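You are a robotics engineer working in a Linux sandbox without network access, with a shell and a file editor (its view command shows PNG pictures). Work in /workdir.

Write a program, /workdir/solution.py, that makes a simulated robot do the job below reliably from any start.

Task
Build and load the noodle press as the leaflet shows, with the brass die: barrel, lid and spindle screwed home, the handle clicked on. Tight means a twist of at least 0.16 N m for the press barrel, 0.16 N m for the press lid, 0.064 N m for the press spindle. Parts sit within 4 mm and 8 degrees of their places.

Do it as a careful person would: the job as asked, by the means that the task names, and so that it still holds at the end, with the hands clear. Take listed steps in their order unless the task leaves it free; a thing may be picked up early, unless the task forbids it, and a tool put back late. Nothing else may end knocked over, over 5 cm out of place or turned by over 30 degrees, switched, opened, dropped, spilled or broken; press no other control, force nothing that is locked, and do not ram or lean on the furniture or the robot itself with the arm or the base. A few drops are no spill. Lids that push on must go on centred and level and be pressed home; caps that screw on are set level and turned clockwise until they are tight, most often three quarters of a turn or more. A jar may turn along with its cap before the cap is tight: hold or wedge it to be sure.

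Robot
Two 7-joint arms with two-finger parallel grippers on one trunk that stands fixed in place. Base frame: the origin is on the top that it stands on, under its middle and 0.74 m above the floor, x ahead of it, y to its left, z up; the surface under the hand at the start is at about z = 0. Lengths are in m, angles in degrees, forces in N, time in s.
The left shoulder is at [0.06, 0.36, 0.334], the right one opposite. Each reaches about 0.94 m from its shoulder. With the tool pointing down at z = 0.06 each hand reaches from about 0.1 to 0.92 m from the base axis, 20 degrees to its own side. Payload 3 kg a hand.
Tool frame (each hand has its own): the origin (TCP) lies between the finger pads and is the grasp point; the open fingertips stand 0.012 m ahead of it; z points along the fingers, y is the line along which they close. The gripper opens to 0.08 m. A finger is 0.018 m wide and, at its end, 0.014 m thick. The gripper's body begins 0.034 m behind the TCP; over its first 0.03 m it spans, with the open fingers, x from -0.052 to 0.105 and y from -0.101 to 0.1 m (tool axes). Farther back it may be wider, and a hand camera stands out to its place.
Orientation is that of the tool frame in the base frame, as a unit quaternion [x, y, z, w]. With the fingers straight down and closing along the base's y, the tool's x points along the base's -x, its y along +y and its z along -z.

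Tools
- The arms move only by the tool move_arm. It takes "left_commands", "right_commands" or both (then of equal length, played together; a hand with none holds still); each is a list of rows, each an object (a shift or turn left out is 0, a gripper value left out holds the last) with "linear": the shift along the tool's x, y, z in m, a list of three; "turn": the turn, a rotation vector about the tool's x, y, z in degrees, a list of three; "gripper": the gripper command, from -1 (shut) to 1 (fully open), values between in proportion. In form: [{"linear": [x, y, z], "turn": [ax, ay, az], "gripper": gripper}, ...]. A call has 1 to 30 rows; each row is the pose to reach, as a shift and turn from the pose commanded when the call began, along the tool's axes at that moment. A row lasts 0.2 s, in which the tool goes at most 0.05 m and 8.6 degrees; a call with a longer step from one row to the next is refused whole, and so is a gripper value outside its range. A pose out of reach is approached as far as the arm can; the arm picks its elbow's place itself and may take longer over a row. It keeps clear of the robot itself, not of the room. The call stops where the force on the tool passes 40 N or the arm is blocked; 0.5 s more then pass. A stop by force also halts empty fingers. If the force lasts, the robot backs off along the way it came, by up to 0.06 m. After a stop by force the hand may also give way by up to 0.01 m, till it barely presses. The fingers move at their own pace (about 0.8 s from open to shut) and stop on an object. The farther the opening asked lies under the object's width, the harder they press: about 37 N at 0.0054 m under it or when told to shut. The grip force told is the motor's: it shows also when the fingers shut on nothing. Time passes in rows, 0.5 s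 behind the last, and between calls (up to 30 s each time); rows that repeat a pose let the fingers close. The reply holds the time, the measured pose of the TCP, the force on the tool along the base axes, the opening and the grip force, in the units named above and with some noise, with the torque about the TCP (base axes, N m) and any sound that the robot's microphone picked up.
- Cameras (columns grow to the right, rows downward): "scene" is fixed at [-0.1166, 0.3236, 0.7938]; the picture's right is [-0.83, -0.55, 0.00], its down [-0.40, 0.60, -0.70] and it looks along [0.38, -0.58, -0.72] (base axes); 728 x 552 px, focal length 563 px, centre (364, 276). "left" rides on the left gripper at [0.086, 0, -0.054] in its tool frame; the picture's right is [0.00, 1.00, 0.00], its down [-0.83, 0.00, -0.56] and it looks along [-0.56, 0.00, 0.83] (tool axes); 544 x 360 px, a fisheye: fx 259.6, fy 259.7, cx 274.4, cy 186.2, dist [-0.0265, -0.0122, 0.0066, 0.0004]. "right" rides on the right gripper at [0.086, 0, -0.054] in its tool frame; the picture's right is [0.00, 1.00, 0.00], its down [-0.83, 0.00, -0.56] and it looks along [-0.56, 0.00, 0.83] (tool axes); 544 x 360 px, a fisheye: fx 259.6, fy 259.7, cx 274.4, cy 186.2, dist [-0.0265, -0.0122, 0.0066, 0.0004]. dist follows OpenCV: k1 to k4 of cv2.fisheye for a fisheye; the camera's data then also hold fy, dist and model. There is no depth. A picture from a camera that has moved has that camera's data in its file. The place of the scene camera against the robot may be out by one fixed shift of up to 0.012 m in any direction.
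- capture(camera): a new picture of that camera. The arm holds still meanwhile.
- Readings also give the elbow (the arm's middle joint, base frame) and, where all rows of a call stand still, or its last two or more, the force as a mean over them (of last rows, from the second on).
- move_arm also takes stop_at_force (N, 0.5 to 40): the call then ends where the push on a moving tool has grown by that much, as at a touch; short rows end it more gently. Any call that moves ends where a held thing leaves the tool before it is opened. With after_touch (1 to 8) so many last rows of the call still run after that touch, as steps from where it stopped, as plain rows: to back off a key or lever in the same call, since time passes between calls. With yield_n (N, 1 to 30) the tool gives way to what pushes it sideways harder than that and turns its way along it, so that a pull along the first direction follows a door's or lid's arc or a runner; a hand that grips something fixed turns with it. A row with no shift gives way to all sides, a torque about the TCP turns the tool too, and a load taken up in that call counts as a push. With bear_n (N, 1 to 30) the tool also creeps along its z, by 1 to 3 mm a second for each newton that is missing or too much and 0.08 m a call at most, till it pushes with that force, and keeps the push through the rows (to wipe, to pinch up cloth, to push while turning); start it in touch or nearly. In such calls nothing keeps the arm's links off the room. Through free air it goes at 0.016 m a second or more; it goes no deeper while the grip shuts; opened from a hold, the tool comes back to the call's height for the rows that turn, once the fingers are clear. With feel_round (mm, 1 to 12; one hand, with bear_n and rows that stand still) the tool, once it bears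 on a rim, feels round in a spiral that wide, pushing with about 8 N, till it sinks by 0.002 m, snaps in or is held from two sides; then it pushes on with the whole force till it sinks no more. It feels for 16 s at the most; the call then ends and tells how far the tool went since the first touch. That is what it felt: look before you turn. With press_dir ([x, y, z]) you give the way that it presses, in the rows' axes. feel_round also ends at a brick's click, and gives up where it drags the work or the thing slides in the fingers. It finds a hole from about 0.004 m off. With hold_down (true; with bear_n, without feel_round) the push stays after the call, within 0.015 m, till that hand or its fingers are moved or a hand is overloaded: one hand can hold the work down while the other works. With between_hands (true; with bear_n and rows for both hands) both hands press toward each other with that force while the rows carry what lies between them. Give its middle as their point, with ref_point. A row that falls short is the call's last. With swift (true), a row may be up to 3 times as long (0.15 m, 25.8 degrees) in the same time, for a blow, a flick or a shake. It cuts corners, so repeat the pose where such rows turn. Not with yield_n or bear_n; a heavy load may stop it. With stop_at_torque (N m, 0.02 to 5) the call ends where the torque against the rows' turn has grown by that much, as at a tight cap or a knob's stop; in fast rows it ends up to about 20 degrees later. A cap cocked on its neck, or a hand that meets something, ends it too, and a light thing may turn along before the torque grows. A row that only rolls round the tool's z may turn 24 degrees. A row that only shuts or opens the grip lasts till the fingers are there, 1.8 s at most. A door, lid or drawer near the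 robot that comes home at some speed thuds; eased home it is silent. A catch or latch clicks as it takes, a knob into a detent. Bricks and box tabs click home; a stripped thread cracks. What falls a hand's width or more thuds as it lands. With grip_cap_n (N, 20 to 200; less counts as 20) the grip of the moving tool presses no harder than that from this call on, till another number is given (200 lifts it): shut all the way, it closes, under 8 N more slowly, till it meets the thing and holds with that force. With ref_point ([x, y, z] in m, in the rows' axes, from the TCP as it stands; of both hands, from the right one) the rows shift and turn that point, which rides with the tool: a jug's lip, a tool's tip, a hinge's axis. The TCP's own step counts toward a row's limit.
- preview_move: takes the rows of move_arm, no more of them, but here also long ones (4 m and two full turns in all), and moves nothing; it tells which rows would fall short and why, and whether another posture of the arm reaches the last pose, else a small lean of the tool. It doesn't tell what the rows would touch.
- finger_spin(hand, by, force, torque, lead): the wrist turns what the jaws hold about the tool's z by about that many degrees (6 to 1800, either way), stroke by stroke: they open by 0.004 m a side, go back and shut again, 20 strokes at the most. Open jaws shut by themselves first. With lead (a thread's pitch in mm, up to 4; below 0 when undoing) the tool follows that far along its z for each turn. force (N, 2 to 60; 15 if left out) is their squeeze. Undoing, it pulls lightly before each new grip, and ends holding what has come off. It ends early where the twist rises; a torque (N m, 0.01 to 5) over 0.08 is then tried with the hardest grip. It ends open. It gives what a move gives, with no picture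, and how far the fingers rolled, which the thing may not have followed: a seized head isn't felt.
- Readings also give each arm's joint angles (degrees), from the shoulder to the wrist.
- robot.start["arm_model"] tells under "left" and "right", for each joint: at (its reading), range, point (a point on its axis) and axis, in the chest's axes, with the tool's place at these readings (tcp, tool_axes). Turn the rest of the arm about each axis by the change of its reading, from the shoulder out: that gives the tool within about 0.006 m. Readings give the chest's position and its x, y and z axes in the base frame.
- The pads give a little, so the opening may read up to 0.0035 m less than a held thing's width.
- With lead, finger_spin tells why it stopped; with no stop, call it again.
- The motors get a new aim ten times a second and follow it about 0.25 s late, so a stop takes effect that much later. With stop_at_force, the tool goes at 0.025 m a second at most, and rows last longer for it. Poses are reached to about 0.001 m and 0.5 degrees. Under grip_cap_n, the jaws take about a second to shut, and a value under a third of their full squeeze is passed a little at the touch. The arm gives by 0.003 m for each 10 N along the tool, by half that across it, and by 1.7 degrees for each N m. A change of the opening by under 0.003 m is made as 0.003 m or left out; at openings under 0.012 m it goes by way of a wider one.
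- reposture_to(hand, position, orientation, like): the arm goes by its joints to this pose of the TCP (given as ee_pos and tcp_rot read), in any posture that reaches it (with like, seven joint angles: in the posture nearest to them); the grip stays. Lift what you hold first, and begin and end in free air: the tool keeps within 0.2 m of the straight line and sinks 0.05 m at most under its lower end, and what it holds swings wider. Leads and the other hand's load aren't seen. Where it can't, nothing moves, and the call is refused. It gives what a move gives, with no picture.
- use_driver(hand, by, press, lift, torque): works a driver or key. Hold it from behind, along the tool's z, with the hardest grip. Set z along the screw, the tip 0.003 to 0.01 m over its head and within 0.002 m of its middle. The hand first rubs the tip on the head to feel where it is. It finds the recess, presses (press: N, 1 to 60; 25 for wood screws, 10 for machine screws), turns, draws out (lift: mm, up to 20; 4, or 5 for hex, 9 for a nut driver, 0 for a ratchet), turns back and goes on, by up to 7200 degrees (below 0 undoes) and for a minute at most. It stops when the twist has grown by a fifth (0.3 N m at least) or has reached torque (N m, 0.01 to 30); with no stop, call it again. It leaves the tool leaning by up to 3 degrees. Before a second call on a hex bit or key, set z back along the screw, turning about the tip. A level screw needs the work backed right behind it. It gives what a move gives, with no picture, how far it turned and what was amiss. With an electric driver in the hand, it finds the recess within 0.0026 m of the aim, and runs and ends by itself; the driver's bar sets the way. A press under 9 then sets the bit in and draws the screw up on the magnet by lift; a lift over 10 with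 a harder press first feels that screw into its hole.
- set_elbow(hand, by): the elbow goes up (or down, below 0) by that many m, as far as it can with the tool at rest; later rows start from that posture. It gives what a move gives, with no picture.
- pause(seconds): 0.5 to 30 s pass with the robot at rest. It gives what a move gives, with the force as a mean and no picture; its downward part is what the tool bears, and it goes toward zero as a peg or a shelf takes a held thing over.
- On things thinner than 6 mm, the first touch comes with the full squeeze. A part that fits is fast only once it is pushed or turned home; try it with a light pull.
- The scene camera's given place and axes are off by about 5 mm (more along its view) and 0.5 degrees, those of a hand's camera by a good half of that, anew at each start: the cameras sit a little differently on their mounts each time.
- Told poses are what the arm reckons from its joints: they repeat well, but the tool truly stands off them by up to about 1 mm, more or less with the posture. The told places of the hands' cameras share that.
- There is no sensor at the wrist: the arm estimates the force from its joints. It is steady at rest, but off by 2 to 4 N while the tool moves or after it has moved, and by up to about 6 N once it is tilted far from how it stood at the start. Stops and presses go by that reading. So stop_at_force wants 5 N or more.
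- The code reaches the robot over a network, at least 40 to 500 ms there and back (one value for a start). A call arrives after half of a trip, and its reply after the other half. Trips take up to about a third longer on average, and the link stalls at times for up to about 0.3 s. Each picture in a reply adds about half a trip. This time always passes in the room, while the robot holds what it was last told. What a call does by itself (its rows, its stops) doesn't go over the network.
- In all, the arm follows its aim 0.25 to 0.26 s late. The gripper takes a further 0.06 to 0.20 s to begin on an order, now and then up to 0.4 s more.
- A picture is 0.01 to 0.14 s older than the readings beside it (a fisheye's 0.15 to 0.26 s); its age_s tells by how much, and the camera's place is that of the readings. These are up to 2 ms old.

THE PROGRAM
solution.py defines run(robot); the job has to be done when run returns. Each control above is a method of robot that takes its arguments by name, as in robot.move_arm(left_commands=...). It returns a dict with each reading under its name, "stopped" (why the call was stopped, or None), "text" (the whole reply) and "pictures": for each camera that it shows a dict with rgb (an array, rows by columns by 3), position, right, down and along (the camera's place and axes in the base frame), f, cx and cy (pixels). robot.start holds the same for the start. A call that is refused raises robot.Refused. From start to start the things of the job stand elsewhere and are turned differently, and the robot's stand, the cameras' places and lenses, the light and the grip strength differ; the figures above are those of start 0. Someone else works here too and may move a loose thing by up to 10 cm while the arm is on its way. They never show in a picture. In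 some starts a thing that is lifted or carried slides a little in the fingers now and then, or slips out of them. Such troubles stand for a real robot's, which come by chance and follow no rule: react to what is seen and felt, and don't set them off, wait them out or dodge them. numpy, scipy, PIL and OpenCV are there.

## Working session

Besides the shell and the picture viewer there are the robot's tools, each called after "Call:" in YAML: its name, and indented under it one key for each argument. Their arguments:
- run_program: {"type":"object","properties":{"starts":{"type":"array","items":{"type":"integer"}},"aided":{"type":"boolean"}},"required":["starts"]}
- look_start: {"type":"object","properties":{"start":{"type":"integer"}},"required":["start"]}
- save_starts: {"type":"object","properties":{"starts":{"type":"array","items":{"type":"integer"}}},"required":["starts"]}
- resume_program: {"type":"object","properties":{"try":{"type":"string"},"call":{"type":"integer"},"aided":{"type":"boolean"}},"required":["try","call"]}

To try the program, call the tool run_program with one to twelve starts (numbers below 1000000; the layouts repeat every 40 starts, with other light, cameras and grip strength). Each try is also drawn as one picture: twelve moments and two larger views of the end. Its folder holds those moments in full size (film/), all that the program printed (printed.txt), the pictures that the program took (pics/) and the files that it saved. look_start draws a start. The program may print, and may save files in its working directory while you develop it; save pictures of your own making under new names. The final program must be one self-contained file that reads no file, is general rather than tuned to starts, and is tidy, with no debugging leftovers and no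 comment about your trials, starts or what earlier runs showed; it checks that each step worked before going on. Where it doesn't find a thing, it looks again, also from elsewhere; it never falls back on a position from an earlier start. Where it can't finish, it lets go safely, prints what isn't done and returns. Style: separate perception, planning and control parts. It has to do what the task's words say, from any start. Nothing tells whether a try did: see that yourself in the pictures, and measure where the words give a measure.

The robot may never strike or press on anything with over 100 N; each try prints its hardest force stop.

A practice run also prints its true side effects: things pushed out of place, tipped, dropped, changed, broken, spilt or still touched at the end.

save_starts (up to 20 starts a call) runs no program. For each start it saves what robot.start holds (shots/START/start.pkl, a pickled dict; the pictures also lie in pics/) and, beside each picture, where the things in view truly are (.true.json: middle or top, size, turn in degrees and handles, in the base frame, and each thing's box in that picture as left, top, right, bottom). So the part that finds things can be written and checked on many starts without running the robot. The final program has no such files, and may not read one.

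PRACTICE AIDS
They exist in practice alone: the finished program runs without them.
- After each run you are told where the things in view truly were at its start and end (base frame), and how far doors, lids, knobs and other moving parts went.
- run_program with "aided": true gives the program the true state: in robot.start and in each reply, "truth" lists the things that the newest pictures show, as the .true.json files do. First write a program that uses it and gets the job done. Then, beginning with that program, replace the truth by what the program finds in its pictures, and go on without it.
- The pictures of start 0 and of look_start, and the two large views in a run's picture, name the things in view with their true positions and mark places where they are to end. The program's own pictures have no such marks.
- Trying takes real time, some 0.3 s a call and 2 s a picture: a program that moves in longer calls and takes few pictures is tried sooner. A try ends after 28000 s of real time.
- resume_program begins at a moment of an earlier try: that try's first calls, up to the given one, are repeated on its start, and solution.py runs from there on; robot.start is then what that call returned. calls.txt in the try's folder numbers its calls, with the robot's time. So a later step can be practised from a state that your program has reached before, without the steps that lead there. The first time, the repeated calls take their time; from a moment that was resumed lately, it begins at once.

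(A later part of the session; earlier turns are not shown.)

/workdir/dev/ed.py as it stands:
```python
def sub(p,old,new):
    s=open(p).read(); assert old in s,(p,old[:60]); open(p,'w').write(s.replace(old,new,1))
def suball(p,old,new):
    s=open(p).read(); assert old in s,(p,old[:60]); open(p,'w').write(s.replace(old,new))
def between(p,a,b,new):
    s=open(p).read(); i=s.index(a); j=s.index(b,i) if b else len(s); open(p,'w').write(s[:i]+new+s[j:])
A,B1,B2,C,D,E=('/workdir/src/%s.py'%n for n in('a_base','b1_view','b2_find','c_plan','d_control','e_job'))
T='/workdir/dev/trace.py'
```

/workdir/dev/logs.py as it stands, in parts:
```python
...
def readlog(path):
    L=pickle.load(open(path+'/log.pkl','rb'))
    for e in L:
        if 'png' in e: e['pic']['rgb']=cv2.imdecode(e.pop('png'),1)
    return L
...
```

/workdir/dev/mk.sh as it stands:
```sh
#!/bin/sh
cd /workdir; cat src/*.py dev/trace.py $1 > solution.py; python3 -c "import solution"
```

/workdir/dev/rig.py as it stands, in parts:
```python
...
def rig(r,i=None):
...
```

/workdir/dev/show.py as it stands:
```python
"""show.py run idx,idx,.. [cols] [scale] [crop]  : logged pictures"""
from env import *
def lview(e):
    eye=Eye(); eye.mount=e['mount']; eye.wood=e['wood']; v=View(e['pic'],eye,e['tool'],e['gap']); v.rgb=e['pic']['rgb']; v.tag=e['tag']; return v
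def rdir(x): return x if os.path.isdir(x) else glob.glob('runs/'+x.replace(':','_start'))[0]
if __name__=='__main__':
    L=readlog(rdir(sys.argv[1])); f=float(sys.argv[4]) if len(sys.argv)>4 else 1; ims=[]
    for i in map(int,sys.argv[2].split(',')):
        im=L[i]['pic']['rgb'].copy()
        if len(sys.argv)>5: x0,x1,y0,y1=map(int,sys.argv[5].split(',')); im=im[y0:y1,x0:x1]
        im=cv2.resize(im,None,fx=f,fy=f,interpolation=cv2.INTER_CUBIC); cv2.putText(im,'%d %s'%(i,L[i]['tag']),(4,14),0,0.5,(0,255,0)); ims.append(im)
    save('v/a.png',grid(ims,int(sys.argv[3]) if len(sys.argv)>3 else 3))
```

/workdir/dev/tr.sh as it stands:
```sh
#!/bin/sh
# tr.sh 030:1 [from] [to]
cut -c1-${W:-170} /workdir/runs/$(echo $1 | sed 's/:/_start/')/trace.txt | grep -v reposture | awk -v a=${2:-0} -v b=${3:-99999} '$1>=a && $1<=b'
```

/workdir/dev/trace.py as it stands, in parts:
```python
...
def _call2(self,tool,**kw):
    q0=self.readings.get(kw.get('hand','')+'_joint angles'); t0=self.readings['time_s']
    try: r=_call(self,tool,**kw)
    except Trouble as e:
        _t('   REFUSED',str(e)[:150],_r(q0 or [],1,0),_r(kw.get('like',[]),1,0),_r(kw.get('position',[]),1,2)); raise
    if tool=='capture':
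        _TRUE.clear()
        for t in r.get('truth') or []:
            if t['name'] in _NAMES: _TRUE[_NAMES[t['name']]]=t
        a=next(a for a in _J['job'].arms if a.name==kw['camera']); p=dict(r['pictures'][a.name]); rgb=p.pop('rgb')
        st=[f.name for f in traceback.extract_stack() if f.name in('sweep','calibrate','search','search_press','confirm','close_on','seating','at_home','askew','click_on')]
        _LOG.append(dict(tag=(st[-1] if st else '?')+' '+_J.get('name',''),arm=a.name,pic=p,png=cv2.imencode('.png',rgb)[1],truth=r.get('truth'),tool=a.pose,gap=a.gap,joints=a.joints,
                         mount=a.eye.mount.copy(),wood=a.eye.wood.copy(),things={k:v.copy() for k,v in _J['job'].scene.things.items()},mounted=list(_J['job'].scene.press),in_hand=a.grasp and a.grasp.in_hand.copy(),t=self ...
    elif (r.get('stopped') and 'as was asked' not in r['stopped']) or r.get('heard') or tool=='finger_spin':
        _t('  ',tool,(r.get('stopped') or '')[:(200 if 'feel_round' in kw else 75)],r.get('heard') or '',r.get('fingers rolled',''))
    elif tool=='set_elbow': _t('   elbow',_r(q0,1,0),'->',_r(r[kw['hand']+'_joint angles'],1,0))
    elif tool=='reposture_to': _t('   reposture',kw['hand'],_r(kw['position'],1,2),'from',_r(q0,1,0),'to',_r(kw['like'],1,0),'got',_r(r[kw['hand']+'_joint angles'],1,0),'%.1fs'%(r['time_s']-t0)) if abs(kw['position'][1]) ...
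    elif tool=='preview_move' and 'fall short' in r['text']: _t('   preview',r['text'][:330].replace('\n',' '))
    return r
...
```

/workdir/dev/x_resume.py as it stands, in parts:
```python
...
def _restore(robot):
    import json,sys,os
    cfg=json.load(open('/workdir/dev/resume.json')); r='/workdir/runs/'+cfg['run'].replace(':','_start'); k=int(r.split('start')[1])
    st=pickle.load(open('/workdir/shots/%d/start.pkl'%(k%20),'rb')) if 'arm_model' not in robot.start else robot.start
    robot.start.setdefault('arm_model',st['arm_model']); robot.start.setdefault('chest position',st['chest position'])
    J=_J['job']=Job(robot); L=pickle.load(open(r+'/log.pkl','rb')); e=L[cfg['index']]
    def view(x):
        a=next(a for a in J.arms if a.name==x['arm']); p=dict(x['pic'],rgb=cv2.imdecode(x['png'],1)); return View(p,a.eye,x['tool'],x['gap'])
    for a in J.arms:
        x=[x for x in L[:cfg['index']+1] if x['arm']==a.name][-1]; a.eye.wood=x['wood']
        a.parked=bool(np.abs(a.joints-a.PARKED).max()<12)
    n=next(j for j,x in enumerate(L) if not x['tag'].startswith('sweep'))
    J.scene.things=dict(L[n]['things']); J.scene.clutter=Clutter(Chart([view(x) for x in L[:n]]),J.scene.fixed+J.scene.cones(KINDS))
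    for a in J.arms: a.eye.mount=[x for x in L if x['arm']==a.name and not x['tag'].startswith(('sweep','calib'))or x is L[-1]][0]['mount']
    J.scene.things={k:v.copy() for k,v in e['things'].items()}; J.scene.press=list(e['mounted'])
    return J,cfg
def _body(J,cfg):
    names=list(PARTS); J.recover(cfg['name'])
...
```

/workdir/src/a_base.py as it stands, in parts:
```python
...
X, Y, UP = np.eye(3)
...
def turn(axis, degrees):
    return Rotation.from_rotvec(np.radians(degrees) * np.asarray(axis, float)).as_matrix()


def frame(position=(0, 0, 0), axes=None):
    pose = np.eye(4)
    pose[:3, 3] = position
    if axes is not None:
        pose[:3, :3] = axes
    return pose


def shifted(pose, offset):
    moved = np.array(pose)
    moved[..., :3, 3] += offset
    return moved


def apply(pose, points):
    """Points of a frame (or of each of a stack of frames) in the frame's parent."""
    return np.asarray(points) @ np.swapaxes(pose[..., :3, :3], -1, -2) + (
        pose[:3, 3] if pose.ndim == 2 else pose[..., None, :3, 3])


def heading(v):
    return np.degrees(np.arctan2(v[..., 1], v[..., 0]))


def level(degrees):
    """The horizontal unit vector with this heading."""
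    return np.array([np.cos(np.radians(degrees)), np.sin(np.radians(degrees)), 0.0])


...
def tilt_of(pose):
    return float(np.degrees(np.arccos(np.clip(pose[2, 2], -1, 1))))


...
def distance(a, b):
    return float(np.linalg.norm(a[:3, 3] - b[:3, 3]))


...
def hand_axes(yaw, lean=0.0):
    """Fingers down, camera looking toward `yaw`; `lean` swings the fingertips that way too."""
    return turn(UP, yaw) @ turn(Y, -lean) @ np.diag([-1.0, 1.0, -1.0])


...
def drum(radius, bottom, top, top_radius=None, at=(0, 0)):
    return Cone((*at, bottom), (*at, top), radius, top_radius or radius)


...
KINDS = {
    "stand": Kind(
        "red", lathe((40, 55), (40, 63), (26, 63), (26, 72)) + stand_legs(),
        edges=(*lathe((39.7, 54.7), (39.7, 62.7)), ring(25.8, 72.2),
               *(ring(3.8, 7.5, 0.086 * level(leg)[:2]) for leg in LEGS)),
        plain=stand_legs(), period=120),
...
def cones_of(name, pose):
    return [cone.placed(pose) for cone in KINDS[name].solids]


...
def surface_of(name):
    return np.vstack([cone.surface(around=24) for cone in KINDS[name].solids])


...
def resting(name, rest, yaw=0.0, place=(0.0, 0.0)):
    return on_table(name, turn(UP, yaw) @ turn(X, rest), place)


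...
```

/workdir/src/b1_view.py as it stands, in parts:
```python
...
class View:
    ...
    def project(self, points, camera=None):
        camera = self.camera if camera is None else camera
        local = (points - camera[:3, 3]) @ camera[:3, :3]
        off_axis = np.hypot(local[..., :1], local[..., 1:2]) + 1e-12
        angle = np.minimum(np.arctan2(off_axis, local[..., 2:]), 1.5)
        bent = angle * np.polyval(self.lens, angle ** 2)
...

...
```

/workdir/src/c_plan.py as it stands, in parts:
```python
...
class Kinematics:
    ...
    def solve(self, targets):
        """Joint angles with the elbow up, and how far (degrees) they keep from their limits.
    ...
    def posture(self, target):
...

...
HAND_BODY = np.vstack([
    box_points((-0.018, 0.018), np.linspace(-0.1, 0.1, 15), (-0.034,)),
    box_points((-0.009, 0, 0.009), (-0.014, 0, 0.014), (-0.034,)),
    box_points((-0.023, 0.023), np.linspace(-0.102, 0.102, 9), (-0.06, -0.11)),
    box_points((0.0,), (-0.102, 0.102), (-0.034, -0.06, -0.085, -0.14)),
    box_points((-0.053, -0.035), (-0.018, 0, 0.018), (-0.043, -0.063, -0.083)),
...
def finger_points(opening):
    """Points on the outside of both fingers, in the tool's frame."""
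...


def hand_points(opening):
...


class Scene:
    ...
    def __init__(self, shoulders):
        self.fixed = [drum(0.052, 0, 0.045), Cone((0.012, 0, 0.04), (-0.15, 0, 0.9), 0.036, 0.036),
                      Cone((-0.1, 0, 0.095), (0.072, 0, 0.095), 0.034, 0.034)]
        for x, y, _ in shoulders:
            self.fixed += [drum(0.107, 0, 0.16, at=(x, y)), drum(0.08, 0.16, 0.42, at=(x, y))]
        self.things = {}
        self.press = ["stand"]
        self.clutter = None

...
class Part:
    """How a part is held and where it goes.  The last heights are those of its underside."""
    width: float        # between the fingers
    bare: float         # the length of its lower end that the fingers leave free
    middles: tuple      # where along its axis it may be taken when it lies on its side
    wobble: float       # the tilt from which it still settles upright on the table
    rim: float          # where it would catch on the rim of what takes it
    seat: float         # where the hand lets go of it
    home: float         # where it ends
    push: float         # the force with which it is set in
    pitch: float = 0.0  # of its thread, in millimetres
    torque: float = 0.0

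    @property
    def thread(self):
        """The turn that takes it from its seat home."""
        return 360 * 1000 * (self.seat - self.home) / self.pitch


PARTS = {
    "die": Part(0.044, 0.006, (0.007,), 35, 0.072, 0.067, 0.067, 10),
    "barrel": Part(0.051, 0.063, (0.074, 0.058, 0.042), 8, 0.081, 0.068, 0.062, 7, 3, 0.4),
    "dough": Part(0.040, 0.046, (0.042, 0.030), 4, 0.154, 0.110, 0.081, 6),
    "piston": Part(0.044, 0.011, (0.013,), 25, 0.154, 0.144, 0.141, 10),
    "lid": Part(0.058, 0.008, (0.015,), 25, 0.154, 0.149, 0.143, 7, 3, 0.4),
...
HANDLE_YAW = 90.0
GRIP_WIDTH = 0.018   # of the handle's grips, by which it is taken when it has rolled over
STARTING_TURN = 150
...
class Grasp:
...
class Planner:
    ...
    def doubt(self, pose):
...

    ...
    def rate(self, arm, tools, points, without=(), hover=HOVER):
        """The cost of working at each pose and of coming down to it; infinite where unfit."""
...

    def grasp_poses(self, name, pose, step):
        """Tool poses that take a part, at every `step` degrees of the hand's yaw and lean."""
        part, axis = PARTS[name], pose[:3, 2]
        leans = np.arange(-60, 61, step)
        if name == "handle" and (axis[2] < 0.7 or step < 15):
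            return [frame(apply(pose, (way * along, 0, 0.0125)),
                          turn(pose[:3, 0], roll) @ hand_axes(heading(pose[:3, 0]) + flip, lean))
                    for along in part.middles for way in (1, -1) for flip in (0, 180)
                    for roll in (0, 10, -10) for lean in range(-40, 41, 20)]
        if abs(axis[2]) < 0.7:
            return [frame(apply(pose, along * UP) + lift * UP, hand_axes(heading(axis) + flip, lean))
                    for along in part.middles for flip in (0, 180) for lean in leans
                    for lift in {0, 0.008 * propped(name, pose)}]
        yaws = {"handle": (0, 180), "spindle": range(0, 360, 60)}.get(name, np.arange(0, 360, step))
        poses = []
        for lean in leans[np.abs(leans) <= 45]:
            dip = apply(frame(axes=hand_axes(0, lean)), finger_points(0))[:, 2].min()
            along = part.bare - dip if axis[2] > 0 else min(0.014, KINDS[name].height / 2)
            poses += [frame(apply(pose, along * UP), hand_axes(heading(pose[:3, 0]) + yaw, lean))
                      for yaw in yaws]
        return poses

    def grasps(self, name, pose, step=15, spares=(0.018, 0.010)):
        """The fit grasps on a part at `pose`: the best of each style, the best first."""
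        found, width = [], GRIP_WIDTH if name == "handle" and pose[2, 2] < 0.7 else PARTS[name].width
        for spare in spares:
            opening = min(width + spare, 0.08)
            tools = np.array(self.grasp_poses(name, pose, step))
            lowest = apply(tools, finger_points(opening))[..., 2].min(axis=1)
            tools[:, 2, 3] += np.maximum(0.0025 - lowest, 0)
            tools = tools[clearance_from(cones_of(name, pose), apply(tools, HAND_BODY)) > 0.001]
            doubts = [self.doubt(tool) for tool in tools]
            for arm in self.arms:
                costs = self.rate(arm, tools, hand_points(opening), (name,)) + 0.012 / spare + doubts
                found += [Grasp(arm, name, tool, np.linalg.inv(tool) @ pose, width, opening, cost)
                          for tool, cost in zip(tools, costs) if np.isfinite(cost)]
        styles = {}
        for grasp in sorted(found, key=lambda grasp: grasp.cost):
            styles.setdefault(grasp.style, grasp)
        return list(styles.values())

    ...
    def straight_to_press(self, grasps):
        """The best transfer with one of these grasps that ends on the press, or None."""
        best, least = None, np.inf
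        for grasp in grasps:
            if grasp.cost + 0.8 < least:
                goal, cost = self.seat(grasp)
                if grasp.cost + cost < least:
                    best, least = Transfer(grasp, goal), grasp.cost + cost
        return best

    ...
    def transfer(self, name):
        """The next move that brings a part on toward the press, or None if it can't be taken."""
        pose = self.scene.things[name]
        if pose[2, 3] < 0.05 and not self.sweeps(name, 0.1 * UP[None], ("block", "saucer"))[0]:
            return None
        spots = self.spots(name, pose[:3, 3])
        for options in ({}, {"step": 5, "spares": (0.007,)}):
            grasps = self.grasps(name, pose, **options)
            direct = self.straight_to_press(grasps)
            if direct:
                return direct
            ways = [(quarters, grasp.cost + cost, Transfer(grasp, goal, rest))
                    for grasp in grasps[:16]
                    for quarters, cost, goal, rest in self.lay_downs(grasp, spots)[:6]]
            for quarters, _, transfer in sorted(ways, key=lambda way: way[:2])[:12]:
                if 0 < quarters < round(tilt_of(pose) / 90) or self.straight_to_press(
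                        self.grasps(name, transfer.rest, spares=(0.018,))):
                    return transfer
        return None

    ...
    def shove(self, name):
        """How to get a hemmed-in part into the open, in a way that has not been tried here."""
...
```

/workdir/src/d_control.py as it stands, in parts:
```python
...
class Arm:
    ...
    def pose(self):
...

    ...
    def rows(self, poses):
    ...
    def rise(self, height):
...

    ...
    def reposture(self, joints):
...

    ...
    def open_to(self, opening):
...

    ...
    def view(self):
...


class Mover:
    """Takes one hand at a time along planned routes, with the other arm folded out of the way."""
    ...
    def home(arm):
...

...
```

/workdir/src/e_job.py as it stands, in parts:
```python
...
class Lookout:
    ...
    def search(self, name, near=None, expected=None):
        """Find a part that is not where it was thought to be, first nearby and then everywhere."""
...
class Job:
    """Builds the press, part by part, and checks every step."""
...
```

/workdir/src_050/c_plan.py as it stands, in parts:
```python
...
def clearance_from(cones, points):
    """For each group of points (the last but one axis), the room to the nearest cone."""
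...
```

```bash
cd /workdir && cp /tmp/c_plan_keep.py src/c_plan.py && cat > /tmp/e1.py <<'EOF'
exec(open('/workdir/dev/ed.py').read())
between(C,'''    def grasp_poses(self, name, pose, step):''','''        if abs(axis[2]) < 0.7:''','''    def grip_poses(self, pose, step):
        """Tool poses that take the handle by one of its grips."""
        bar = pose[:3, 0]
        return [frame(apply(pose, (along, 0, 0.0125)), turn(bar, roll) @ hand_axes(heading(way * bar), lean))
                for along in (0.03, -0.03, 0.06, -0.06) for way in (1, -1) for roll in (0, 10, -10)
                for lean in range(-40, 41, step + 5)]

    def grasp_poses(self, name, pose, step):
        """Tool poses that take a part, at every `step` degrees of the hand's yaw and lean."""
        part, axis = PARTS[name], pose[:3, 2]
        leans = np.arange(-60, 61, step)
''')
between(C,'''    def grasps(self, name, pose, step=15''','''        styles = {}''','''    def grasps(self, name, pose, step=15, spares=(0.018, 0.010), by_grip=False):
        """The fit grasps on a part at `pose`: the best of each style, the best first."""
        by_grip = name == "handle" and (by_grip or pose[2, 2] < 0.7)
        found, width = [], GRIP_WIDTH if by_grip else PARTS[name].width
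        for spare in spares:
            opening = min(width + spare, 0.08)
            tools = np.array(self.grip_poses(pose, step) if by_grip else self.grasp_poses(name, pose, step))
            lowest = apply(tools, finger_points(opening))[..., 2].min(axis=1)
            tools[:, 2, 3] += np.maximum(0.0025 - lowest, 0)
            tools = tools[clearance_from(cones_of(name, pose), apply(tools, HAND_BODY)) > 0.001]
            doubts = [self.doubt(tool) + 50 * by_grip * distance(tool, pose) for tool in tools]
            for arm in self.arms:
                costs = self.rate(arm, tools, hand_points(opening), (name,)) + 0.012 / spare + doubts
                found += [Grasp(arm, name, tool, np.linalg.inv(tool) @ pose, width, opening, cost)
                          for tool, cost in zip(tools, costs) if np.isfinite(cost)]
''')
sub(C,'''GRIP_WIDTH = 0.018   # of the handle's grips, by which it is taken when it has rolled over''','''GRIP_WIDTH = 0.02    # of the handle's grips, by which it is taken where its hub can't be''')
sub(C,'''    @property
    def style(self):''','''    @property
    def steady(self):
        """Whether the part can be pushed into its place without swivelling between the pads."""
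        offset = abs(self.in_hand[:3, 3] @ self.in_hand[:3, 0])
        return self.name != "handle" or offset < (0.04 if abs(self.in_hand[1, 2]) > 0.9 else 0.015)

    @property
    def style(self):''')
sub(C,'''            if grasp.cost + 0.8 < least:''','''            if grasp.steady and grasp.cost + 0.8 < least:''')
sub(C,'''for options in ({}, {"step": 5, "spares": (0.007,)}):''','''passes = [{}, {"step": 5, "spares": (0.007,)}]
        for options in passes + [{"step": 5, "spares": (0.01,), "by_grip": True}] * (name == "handle"):''')
EOF
python3 /tmp/e1.py; python3 - <<'EOF'
import sys; sys.path.insert(0,'dev')
from show import *
from rig import rig,plot
sc,pl=rig('056:48',63); L=readlog(rdir('059:48')); ims=[]
def show(tag):
    t0=time.time(); t=pl.transfer('handle')
    print(tag,'NONE' if t is None else ('%s lean %.0f'%(t.grasp.arm.name,180-tilt_of(t.grasp.tool)),'press' if t.rest is None else 'let go at %.0f rests %.0f'%(tilt_of(t.goal),tilt_of(t.rest)),np.round(t.grasp.in_hand[:3,3],3).tolist()),'%.1f'%(time.time()-t0))
for i in (11,19):
    sc.things['handle']=L[i]['things']['handle']; show(i)
for rest in (90,180):
  for place,yaw in (((.237,-.628),32),((.4,.1),90),((.25,-.33),130)):
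    sc.things['handle']=resting('handle',rest,yaw,np.array(place)); show((rest,place,yaw))
EOF
```

```text
11 ('left lean 31', 'let go at 0 rests 0', [0.041, -0.004, 0.049]) 0.7
19 NONE 0.1
(90, (0.237, -0.628), 32) ('right lean 10', 'press', [0.03, -0.011, 0.009]) 1.2
(90, (0.4, 0.1), 90) ('left lean 22', 'press', [0.032, -0.011, 0.0]) 1.0
(90, (0.25, -0.33), 130) ('right lean 41', 'press', [0.015, -0.011, 0.028]) 0.3
(180, (0.237, -0.628), 32) ('right lean 10', 'let go at 132 rests 90', [0.03, -0.001, -0.003]) 6.5
(180, (0.4, 0.1), 90) ('left lean 10', 'let go at 132 rests 90', [0.03, 0.001, -0.003]) 6.8
(180, (0.25, -0.33), 130) ('right lean 22', 'let go at 132 rests 90', [0.057, -0.0, 0.019]) 3.2
```

```bash
cd /workdir && awk '$2>1016 && $2<1040' runs/059_start48/calls.txt | tr '\n' ';' | cut -c1-700; python3 - <<'EOF'
p='/workdir/dev/x_resume.py'; s=open(p).read()
s=s.replace("    return J,cfg\n","    if 'at' in cfg: J.scene.things[cfg['name']][:2,3]=cfg['at']\n    return J,cfg\n"); open(p,'w').write(s)
EOF
echo '{"run":"056:48","index":61,"name":"handle","count":7,"at":[0.2,-0.3]}' > dev/resume.json; dev/mk.sh "dev/x_resume.py dev/x_loop.py"
```

```text
441 1016.3 s pause;442 1017.6 s pause;443 1018.7 s pause;444 1019.8 s pause;445 1020.9 s pause;446 1022.0 s pause;447 1023.2 s pause;448 1024.3 s pause;449 1025.5 s move_arm;450 1027.1 s move_arm;451 1027.4 s preview_move;452 1031.4 s move_arm;453 1031.7 s capture;454 1032.0 s preview_move;455 1037.2 s move_arm;456 1037.3 s capture;
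```

Call:
resume_program:
  try: "059_start48"
  call: 450
  aided: true

```text
start 48: the program ran to its end; ended at 1587 s after 246 calls; force stops 0; side effects: none; picture: runs/060_start48/film.png
truly, at the start (base frame, m): brass vermicelli die middle [0.313, -0.268, 0.007], turned -30.0 degrees; rice dough roll middle [0.454, 0.144, 0.034], turned 81.0 degrees; press piston middle [0.453, -0.429, 0.012], turned 105.0 degrees; press barrel middle [0.296, -0.036, 0.03], turned 56.0 degrees; press lid middle [0.222, -0.165, 0.019], turned -20.0 degrees; press spindle middle [0.467, -0.249, 0.056], turned -51.0 degrees; press handle middle [0.199, -0.569, 0.012], turned 32.0 degrees; leaflet middle [0.651, -0.276, 0.133], turned -95.0 degrees; spindle block middle [0.467, -0.249, 0.015], turned 129.0 degrees; dough saucer middle [0.454, 0.144, 0.007], turned 81.0 degrees; steel ribbon die middle [0.26, 0.08, 0.007], turned -90.0 degrees
truly, at the end (base frame, m): press barrel middle [0.31, -0.16, 0.108], turned 30.0 degrees; press lid middle [0.31, -0.16, 0.162], turned -80.0 degrees; press spindle middle [0.31, -0.16, 0.217], turned -52.0 degrees; press handle middle [0.165, -0.387, 0.012], turned 65.0 degrees
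Trying again, as the handle can't be taken where it lies.
Trying again, as the handle can't be taken where it lies.
Trying again, as the handle can't be taken where it lies.
Trying again, as the handle can't be taken where it lies.
Trying again, as the handle can't be taken where it lies.
Trying again, as the handle can't be taken where it lies.
Trying again, as the handle can't be taken where it lies.
Trying again, as the handle can't be taken where it lies.
Trying again, as the handle can't be taken where it lies.
Stopped the handle could not be fitted
```

```bash
cd /workdir && W=150 dev/tr.sh 060:48 | grep -v -e "move_arm stopped in row 1 " -e RECOVER -e "slipped out" -e elbow -e "see .* block" | cut -c1-130 | head -90
```

```text
1042.7  see 1 handle 0.00 False err [-380.2, 577.7, -0.5] tilt 0/0 yaw 6/21.0
1053.4  on_press 3 0.13/0.02 moved [3.2, -3.7, 14.0] 19.5 deg err [-69.7, 413.7, 238.5] tilt 0/0 yaw 110/21.0 gap 0.0319 
1053.4  on_press 3 0.12/0.02 moved [-6.1, -3.5, -2.5] 1.3 deg err [-60.5, 415.6, 269.0] tilt 0/0 yaw 91/21.0 gap 0.0319 
1098.0  see 11 handle 0.60 True err [-0.4, 0.7, -0.5] tilt 0/0 yaw 21/21.0
1098.0  plan handle right press lean 0->0 open 0.044 cost 1.7 cpu 0.1
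1118.0  see 12 handle 0.55 True err [0.6, 0.1, -0.5] tilt 0/0 yaw 21/21.0
1128.8  gripped 13 0.34/1.00 moved [-2.1, 0.0, 0.0] 0.0 deg err [2.6, 0.8, -0.5] tilt 0/0 yaw 21/21.0 gap 0.0251 
1130.4    move_arm stopped in row 5 (right hand): the held thing left the tool; the commanded   
1152.2  see 15 handle 0.63 True err [0.9, -0.2, -0.5] tilt 0/0 yaw 17/17.0
1152.2  plan handle right press lean 15->15 open 0.044 cost 2.0 cpu 0.1
1164.6  see 16 handle 0.61 True err [-0.9, -1.3, -0.5] tilt 0/0 yaw 17/17.0
1173.6  gripped 17 0.40/1.00 moved [-1.1, 0.0, -0.3] 0.0 deg err [-3.0, -0.6, -0.5] tilt 0/0 yaw 17/17.0 gap 0.0251 
1186.5  slide 18 0.52 [0.2, 0.0, 0.2] 0.6 deg err [-0.6, 0.1, -1.0] tilt 0/0 yaw -90/-90.0 (before err [-0.6, 0.2, -0.9] tilt 0/0 
1195.8 DROP handle tilt 89 [340.0, -360.0, 143.0]
1219.8  see 20 handle 0.63 True err [0.1, -0.1, -0.5] tilt 0/0 yaw 65/65.0
1219.8  plan handle NONE
1219.8 TROUBLE the handle can't be taken where it lies
1243.3  see 22 handle 0.49 True err [0.8, -0.0, -0.5] tilt 0/0 yaw 65/65.0
1243.3  plan handle NONE
1243.3 TROUBLE the handle can't be taken where it lies
1270.3  see 24 handle 0.49 True err [0.9, -0.1, -0.5] tilt 0/0 yaw 65/65.0
1270.3  plan handle NONE
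1270.3 TROUBLE the handle can't be taken where it lies
1296.8  see 26 handle 0.50 True err [1.0, -0.2, -0.5] tilt 0/0 yaw 65/65.0
1296.8  plan handle NONE
1296.8 TROUBLE the handle can't be taken where it lies
1323.7  see 28 handle 0.50 True err [1.0, -0.2, -0.5] tilt 0/0 yaw 65/65.0
1323.7  plan handle NONE
1323.7 TROUBLE the handle can't be taken where it lies
1350.9  see 30 handle 0.50 True err [0.8, -0.2, -0.5] tilt 0/0 yaw 65/65.0
1350.9 FIT handle
1350.9  plan handle NONE
1350.9 TROUBLE the handle can't be taken where it lies
1377.7  see 32 handle 0.49 True err [0.9, -0.2, -0.5] tilt 0/0 yaw 65/65.0
1377.7  plan handle NONE
1377.7 TROUBLE the handle can't be taken where it lies
1405.1  see 34 handle 0.48 True err [0.7, -0.3, -0.5] tilt 0/0 yaw 65/65.0
1405.1  plan handle NONE
1405.1 TROUBLE the handle can't be taken where it lies
1432.3  see 36 handle 0.49 True err [1.0, -0.1, -0.5] tilt 0/0 yaw 65/65.0
1432.3  plan handle NONE
1432.3 TROUBLE the handle can't be taken where it lies
1459.4  see 38 handle 0.49 True err [0.9, -0.1, -0.5] tilt 0/0 yaw 65/65.0
1459.4  plan handle NONE
1459.4 TROUBLE the handle can't be taken where it lies
1486.7  see 40 handle 0.48 True err [1.1, 0.2, -0.5] tilt 0/0 yaw 65/65.0
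1486.7  plan handle NONE
1486.7 TROUBLE the handle can't be taken where it lies
1513.8  see 42 handle 0.50 True err [1.1, -0.2, -0.5] tilt 0/0 yaw 65/65.0
1513.8  plan handle NONE
1513.8 TROUBLE the handle can't be taken where it lies
1540.5  see 44 handle 0.51 True err [1.0, -0.3, -0.5] tilt 0/0 yaw 65/65.0
1540.5  plan handle NONE
1540.5 TROUBLE the handle can't be taken where it lies
1567.3  see 46 handle 0.48 True err [0.9, -0.1, -0.5] tilt 0/0 yaw 65/65.0
1567.3  plan handle NONE
1567.3 TROUBLE the handle can't be taken where it lies
1567.3 TROUBLE the handle could not be fitted
1586.5 END
```

```bash
cd /workdir && cat > dev/x_near.py <<'EOF'

def run(robot):
    J=_J['job']=Job(robot); L,R=J.arms
    for a in J.arms: a.open_to(.018); a.rise(max(.36-a.aim[2,3],0))
    L.reposture(L.kinematics.posture(Mover.home(L))); L.reposture(L.PARKED)
    sh=R.kinematics.shoulder*(1,1,0); f=open('near.txt','w')
    for bearing in (-60,0,60):
      for lean,flip in ((20,0),(35,0),(50,0),(65,0),(35,1),(50,1)):
        def at(r,z=.025): return frame(sh+r*level(bearing)+z*UP,hand_axes(bearing+180,lean) if not flip else hand_axes(bearing,-lean))
        j,m=R.kinematics.solve(at(.22,.2)[None])
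        try: R.reposture(j[0])
        except Trouble as t: print(bearing,lean,flip,'refused',file=f); continue
        rs=np.arange(.2,.06,-.005); way=[at(r) for r in rs]
        t=robot.preview_move(right_commands=R.rows(way))['text']
        ms=R.kinematics.solve(np.array(way))[1]
        import re
        k=re.search(r'[Rr]ows? (\d+)',t)
        print(bearing,lean,flip,'first short r=%s'%(rs[int(k.group(1))-1].round(3) if k else None),'own model ok to',rs[ms>4].min().round(3) if (ms>4).any() else None,t[:200].replace('\n',' ')[60:200],file=f,flush=True)
    R.reposture(R.kinematics.posture(frame((.3,-.36,.2),hand_axes(180,0))))
    v=R.view(); cv2.imwrite('foot.png',cv2.cvtColor(robot.capture(camera='right')['pictures']['right']['rgb'],cv2.COLOR_RGB2BGR))
    im=cv2.resize(cv2.imread('foot.png'),None,fx=2,fy=2)
    for r in (.07,.08,.09,.107):
        for p in v.project(np.array([sh+r*level(a) for a in range(-120,121,4)])): cv2.circle(im,tuple(np.rint(2*p).astype(int).tolist()),1,(0,255,0),-1)
    cv2.imwrite('foot2.png',im)
EOF
dev/mk.sh dev/x_near.py
```

```text
(no output)
```

Call:
run_program:
  starts: [48]
  aided: true

```text
start 48: the program ran to its end; ended at 63 s after 45 calls; force stops 0; side effects: none; picture: runs/061_start48/film.png
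truly, at the start (base frame, m): brass vermicelli die middle [0.313, -0.268, 0.007], turned -30.0 degrees; rice dough roll middle [0.454, 0.144, 0.034], turned 81.0 degrees; press piston middle [0.453, -0.429, 0.012], turned 105.0 degrees; press barrel middle [0.296, -0.036, 0.03], turned 56.0 degrees; press lid middle [0.222, -0.165, 0.019], turned -20.0 degrees; press spindle middle [0.467, -0.249, 0.056], turned -51.0 degrees; press handle middle [0.199, -0.569, 0.012], turned 32.0 degrees; leaflet middle [0.651, -0.276, 0.133], turned -95.0 degrees; spindle block middle [0.467, -0.249, 0.015], turned 129.0 degrees; dough saucer middle [0.454, 0.144, 0.007], turned 81.0 degrees; steel ribbon die middle [0.26, 0.08, 0.007], turned -90.0 degrees
truly, at the end (base frame, m): brass vermicelli die middle [0.313, -0.268, 0.007], turned -30.0 degrees; rice dough roll middle [0.454, 0.144, 0.034], turned 81.0 degrees; press piston middle [0.453, -0.429, 0.012], turned 105.0 degrees; press barrel middle [0.296, -0.036, 0.03], turned 56.0 degrees; press lid middle [0.222, -0.165, 0.019], turned -20.0 degrees; press spindle middle [0.467, -0.249, 0.056], turned -51.0 degrees; press handle middle [0.199, -0.569, 0.012], turned 32.0 degrees; spindle block middle [0.467, -0.249, 0.015], turned 129.0 degrees; leaflet middle [0.651, -0.276, 0.133], turned -95.0 degrees
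```

```bash
cd /workdir && cat runs/061_start48/near.txt | cut -c1-220
```

```text
-60 20 0 first short r=0.2 own model ok to None 10, 11, 12, 13, 14, 15, 16, 17, 18, 19, 20, 21, 22, 23, 24, 25, 26, 27, 28, 29 (row 1: joint 1, 4, 7 at its end (1 is at the shoulder); shor
-60 35 0 first short r=0.125 own model ok to 0.155  23, 24, 25, 26, 27, 28, 29 (row 16: joint 4, 7 at its end (1 is at the shoulder); short by 0.007 m and 0.0 degrees; no clear posture reache
-60 50 0 first short r=0.095 own model ok to 0.09  29 (row 22: the arm would meet the robot's body; short by 0.003 m and 0.0 degrees; no clear posture reaches the last pose from here)
-60 65 0 first short r=0.095 own model ok to 0.06  29 (row 22: the arm would meet the robot's body; short by 0.003 m and 0.0 degrees; no clear posture reaches the last pose from here)
-60 35 1 first short r=0.14 own model ok to 0.155  20, 21, 22, 23, 24, 25, 26, 27, 28, 29 (row 13: joint 4 at its end (1 is at the shoulder); short by 0.007 m and 0.0 degrees; no clear postu
-60 50 1 first short r=0.11 own model ok to 0.09  26, 27, 28, 29 (row 19: the arm would meet the robot's body; short by 0.008 m and 0.0 degrees; no clear posture reaches the last pose from 
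0 20 0 first short r=0.185 own model ok to None 2, 13, 14, 15, 16, 17, 18, 19, 20, 21, 22, 23, 24, 25, 26, 27, 28, 29 (row 4: joint 4, 7 at its end (1 is at the shoulder); short by 0.006 m
0 35 0 first short r=0.125 own model ok to 0.155  23, 24, 25, 26, 27, 28, 29 (row 16: joint 4, 7 at its end (1 is at the shoulder); short by 0.006 m and 0.0 degrees; no clear posture reache
0 50 0 first short r=0.1 own model ok to 0.09  28, 29 (row 21: the arm would meet the robot's body; short by 0.007 m and 0.0 degrees; no clear posture reaches the last pose from here)
0 65 0 first short r=0.1 own model ok to 0.06  28, 29 (row 21: the arm would meet the robot's body; short by 0.006 m and 0.0 degrees; no clear posture reaches the last pose from here)
0 35 1 first short r=0.145 own model ok to 0.155  19, 20, 21, 22, 23, 24, 25, 26, 27, 28, 29 (row 12: joint 4 at its end (1 is at the shoulder); short by 0.007 m and 0.0 degrees; no clear p
0 50 1 first short r=0.12 own model ok to 0.09  24, 25, 26, 27, 28, 29 (row 17: the arm would meet the robot's body; short by 0.006 m and 0.0 degrees; no clear posture reaches the last po
60 20 0 first short r=0.185 own model ok to None 2, 13, 14, 15, 16, 17, 18, 19, 20, 21, 22, 23, 24, 25, 26, 27, 28, 29 (row 4: joint 4, 7 at its end (1 is at the shoulder); short by 0.006 m
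60 35 0 first short r=0.125 own model ok to 0.155  23, 24, 25, 26, 27, 28, 29 (row 16: joint 4, 7 at its end (1 is at the shoulder); short by 0.007 m and 0.0 degrees; no clear posture reache
60 50 0 first short r=0.105 own model ok to 0.09  27, 28, 29 (row 20: the arm would meet the robot's body; short by 0.003 m and 0.0 degrees; no clear posture reaches the last pose from here
60 65 0 first short r=0.105 own model ok to 0.06  27, 28, 29 (row 20: the arm would meet the robot's body; short by 0.004 m and 0.0 degrees; no clear posture reaches the last pose from here
60 35 1 first short r=0.15 own model ok to 0.155  18, 19, 20, 21, 22, 23, 24, 25, 26, 27, 28, 29 (row 11: the arm would meet the robot's body; short by 0.005 m and 0.0 degrees; no clear pos
60 50 1 first short r=0.125 own model ok to 0.09  23, 24, 25, 26, 27, 28, 29 (row 16: the arm would meet the robot's body; short by 0.003 m and 0.0 degrees; no clear posture reaches the las
```

View /workdir/runs/061_start48/foot2.png

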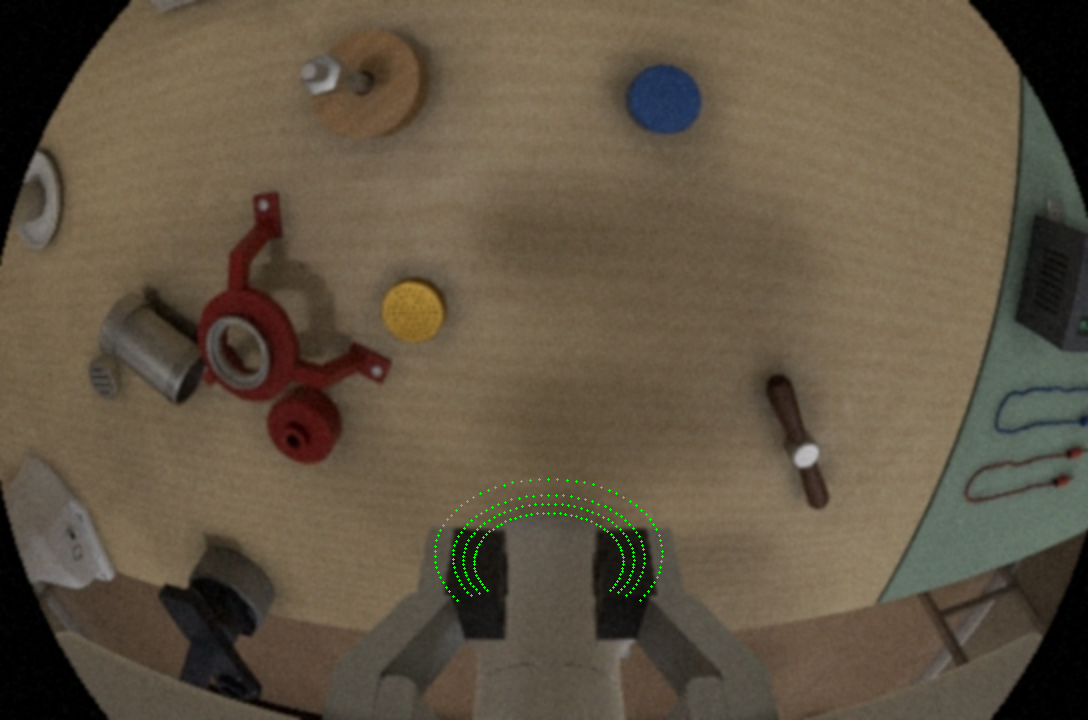

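```bash
cd /workdir && cat > /tmp/e1.py <<'EOF'
exec(open('/workdir/dev/ed.py').read())
sub(C,'''self.fixed += [drum(0.107, 0, 0.16, at=(x, y)), drum(0.08, 0.16, 0.42, at=(x, y))]''','''self.fixed += [drum(radius, bottom, top, at=(x, y)) for radius, bottom, top
                           in ((0.092, 0, 0.04), (0.107, 0.04, 0.16), (0.08, 0.16, 0.42))]''')
EOF
python3 /tmp/e1.py; cat > dev/h3.py <<'EOF'
from show import *
from rig import rig,plot
sc,pl=rig('056:48',63); rng=np.random.default_rng(int(sys.argv[2]) if len(sys.argv)>2 else 0); name=sys.argv[1]
def solve(name):
    steps=''; pl.failures.clear()
    for k in range(4):
        t=pl.transfer(name)
        if t: return steps+('P' if t.rest is None else 'T')
        try: s=pl.shove(name)
        except Trouble: return steps+'x'
        steps+='d' if s.on_top else 's'; sc.things[name]=shifted(sc.things[name],s.shift)
    return steps+'x'
sc.press=['stand']+list(PARTS)[:list(PARTS).index(name)]
for n in list(PARTS)[list(PARTS).index(name)+1:]: sc.things.pop(n,None)
out=[]
for k in range(int(sys.argv[3]) if len(sys.argv)>3 else 10):
    side=rng.choice([-1,1]); b=rng.uniform(-70,70); rest=KINDS[name].rests[0] if name in('handle','barrel','spindle') else rng.choice([0,90]); yaw=b+rng.uniform(-35,35)+(90 if name=='handle' else 0)+rng.choice([0,180])
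    c=np.array([.06,.36*side,0])
    for r in np.arange(.08,.2,.002):
        p=resting(name,rest,yaw+(90 if name!='handle' else 0)-90*(name!='handle'),c+r*level(b))
        if np.linalg.norm((apply(p,surface_of(name))-c)[:,:2],axis=1).min()>.082+.01*(k%2): break
    sc.things[name]=p; t0=time.time(); out.append('%+d/%.0f/r%.0f:%s'%(side,b*side,r*1000,solve(name)))
print(name,' '.join(out))
EOF
python3 - <<'EOF'
import sys; sys.path.insert(0,'dev')
from show import *
from rig import rig,plot
sc,pl=rig('056:48',63)
for p,y in (((.163,-.2993),94),((.1658,-.3114),100),((.165,-.387),65)):
    sc.things['handle']=resting('handle',0,y,np.array(p)); t=pl.transfer('handle')
    if t: print('take',t.grasp.arm.name,t.rest is None)
    else:
        try: s=pl.shove('handle'); print(s.arm.name,s.on_top,s.shift,180-tilt_of(s.tool))
        except Trouble as e: print(e)
EOF
(python3 dev/h3.py handle 0 10 & python3 dev/h3.py barrel 0 10; wait); (python3 dev/h3.py dough 0 8 & python3 dev/h3.py lid 0 8; wait)
```

```text
left False [ 0.0196 -0.029   0.    ] 35.0
left False [ 0.0061 -0.0345  0.    ] 20.00000000000003
the handle can't be taken where it lies
barrel +1/-32/r128:dP -1/-44/r136:dP +1/32/r108:x +1/44/r140:sP -1/65/r112:sx +1/51/r120:dP -1/11/r126:dP -1/-24/r124:dP -1/16/r126:ssddx +1/26/r120:ddP
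handle +1/-32/r110:ssx -1/-44/r118:x +1/32/r96:sx +1/44/r126:dP -1/65/r96:x +1/51/r106:sx -1/11/r112:sx -1/-24/r106:ssssx -1/16/r114:sx +1/26/r106:ssssx
dough +1/-32/r114:x -1/-44/r112:x +1/6/r114:x +1/-70/r112:x +1/-45/r112:sx +1/-28/r112:x -1/-24/r102:x +1/-16/r112:x
lid +1/-32/r112:x -1/-44/r122:dsP +1/6/r118:dP +1/-70/r122:dP +1/-45/r118:dP +1/-28/r122:dP -1/-24/r112:x +1/-16/r122:dP
```

```bash
cd /workdir && python3 - <<'EOF'
p='/workdir/dev/x_near.py'; s=open(p).read()
s=s.replace("for lean,flip in ((20,0),(35,0),(50,0),(65,0),(35,1),(50,1)):","for lean,z0 in ((50,.017),(50,.05),(50,.085),(50,.12),(50,.16),(50,.2),(42,.025),(42,.085)):\n        flip=0")
s=s.replace("def at(r,z=.025)","def at(r,z=z0)").replace("print(bearing,lean,flip,'first","print(bearing,lean,z0,'first").replace("t[:200].replace('\\n',' ')[60:200]","re.findall(r'\\(row \\d+: ([^;]*)',t)[:1]")
s=s[:s.index("    R.reposture(R.kinematics.posture(frame((.3")]
open(p,'w').write(s)
EOF
dev/mk.sh dev/x_near.py
```

```text
(no output)
```

Call:
run_program:
  starts: [48]
  aided: true

```text
start 48: the program ran to its end; ended at 42 s after 54 calls; force stops 0; side effects: none; picture: runs/062_start48/film.png
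truly, at the start (base frame, m): brass vermicelli die middle [0.313, -0.268, 0.007], turned -30.0 degrees; rice dough roll middle [0.454, 0.144, 0.034], turned 81.0 degrees; press piston middle [0.453, -0.429, 0.012], turned 105.0 degrees; press barrel middle [0.296, -0.036, 0.03], turned 56.0 degrees; press lid middle [0.222, -0.165, 0.019], turned -20.0 degrees; press spindle middle [0.467, -0.249, 0.056], turned -51.0 degrees; press handle middle [0.199, -0.569, 0.012], turned 32.0 degrees; leaflet middle [0.651, -0.276, 0.133], turned -95.0 degrees; spindle block middle [0.467, -0.249, 0.015], turned 129.0 degrees; dough saucer middle [0.454, 0.144, 0.007], turned 81.0 degrees; steel ribbon die middle [0.26, 0.08, 0.007], turned -90.0 degrees
truly, at the end (base frame, m): brass vermicelli die middle [0.313, -0.268, 0.007], turned -30.0 degrees; rice dough roll middle [0.454, 0.144, 0.034], turned 81.0 degrees; press piston middle [0.453, -0.429, 0.012], turned 105.0 degrees; press barrel middle [0.296, -0.036, 0.03], turned 56.0 degrees; press lid middle [0.222, -0.165, 0.019], turned -20.0 degrees; press spindle middle [0.467, -0.249, 0.056], turned -51.0 degrees; press handle middle [0.199, -0.569, 0.012], turned 32.0 degrees; steel ribbon die middle [0.26, 0.08, 0.007], turned -90.0 degrees; spindle block middle [0.467, -0.249, 0.015], turned 129.0 degrees
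```

```bash
cd /workdir && cat runs/062_start48/near.txt | cut -c1-120
```

```text
-60 50 0.017 first short r=0.09 own model ok to 0.085 ["the arm would meet the robot's body"]
-60 50 0.05 first short r=0.105 own model ok to 0.105 ["the arm would meet the robot's body"]
-60 50 0.085 first short r=0.105 own model ok to 0.115 ["the arm would meet the robot's body"]
-60 50 0.12 first short r=0.105 own model ok to 0.12 ['joint 4 at its end (1 is at the shoulder)']
-60 50 0.16 first short r=0.105 own model ok to 0.12 ['joint 4 at its end (1 is at the shoulder)']
-60 50 0.2 first short r=0.09 own model ok to 0.11 ["the arm would meet the robot's body"]
-60 42 0.025 first short r=0.095 own model ok to 0.125 ['joint 4, 7 at its end (1 is at the shoulder)']
-60 42 0.085 first short r=0.12 own model ok to 0.145 ['joint 4, 7 at its end (1 is at the shoulder)']
0 50 0.017 first short r=0.095 own model ok to 0.085 ["the arm would meet the robot's body"]
0 50 0.05 first short r=0.11 own model ok to 0.105 ["the arm would meet the robot's body"]
0 50 0.085 first short r=0.11 own model ok to 0.115 ["the arm would meet the robot's body"]
0 50 0.12 first short r=0.11 own model ok to 0.12 ["the arm would meet the robot's body"]
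0 50 0.16 first short r=0.105 own model ok to 0.12 ['joint 4 at its end (1 is at the shoulder)']
0 50 0.2 first short r=0.09 own model ok to 0.11 ["the arm would meet the robot's body"]
0 42 0.025 first short r=0.105 own model ok to 0.125 ["the arm would meet the robot's body"]
0 42 0.085 first short r=0.12 own model ok to 0.145 ['joint 4, 7 at its end (1 is at the shoulder)']
60 50 0.017 first short r=0.1 own model ok to 0.085 ["the arm would meet the robot's body"]
60 50 0.05 first short r=0.115 own model ok to 0.105 ["the arm would meet the robot's body"]
60 50 0.085 first short r=0.115 own model ok to 0.115 ["the arm would meet the robot's body"]
60 50 0.12 first short r=0.115 own model ok to 0.12 ["the arm would meet the robot's body"]
60 50 0.16 first short r=0.105 own model ok to 0.12 ['joint 4 at its end (1 is at the shoulder)']
60 50 0.2 first short r=0.085 own model ok to 0.11 ['joint 4, 7 at its end (1 is at the shoulder)']
60 42 0.025 first short r=0.11 own model ok to 0.125 ['joint 4 at its end (1 is at the shoulder)']
60 42 0.085 first short r=0.12 own model ok to 0.145 ['joint 4, 7 at its end (1 is at the shoulder)']
```

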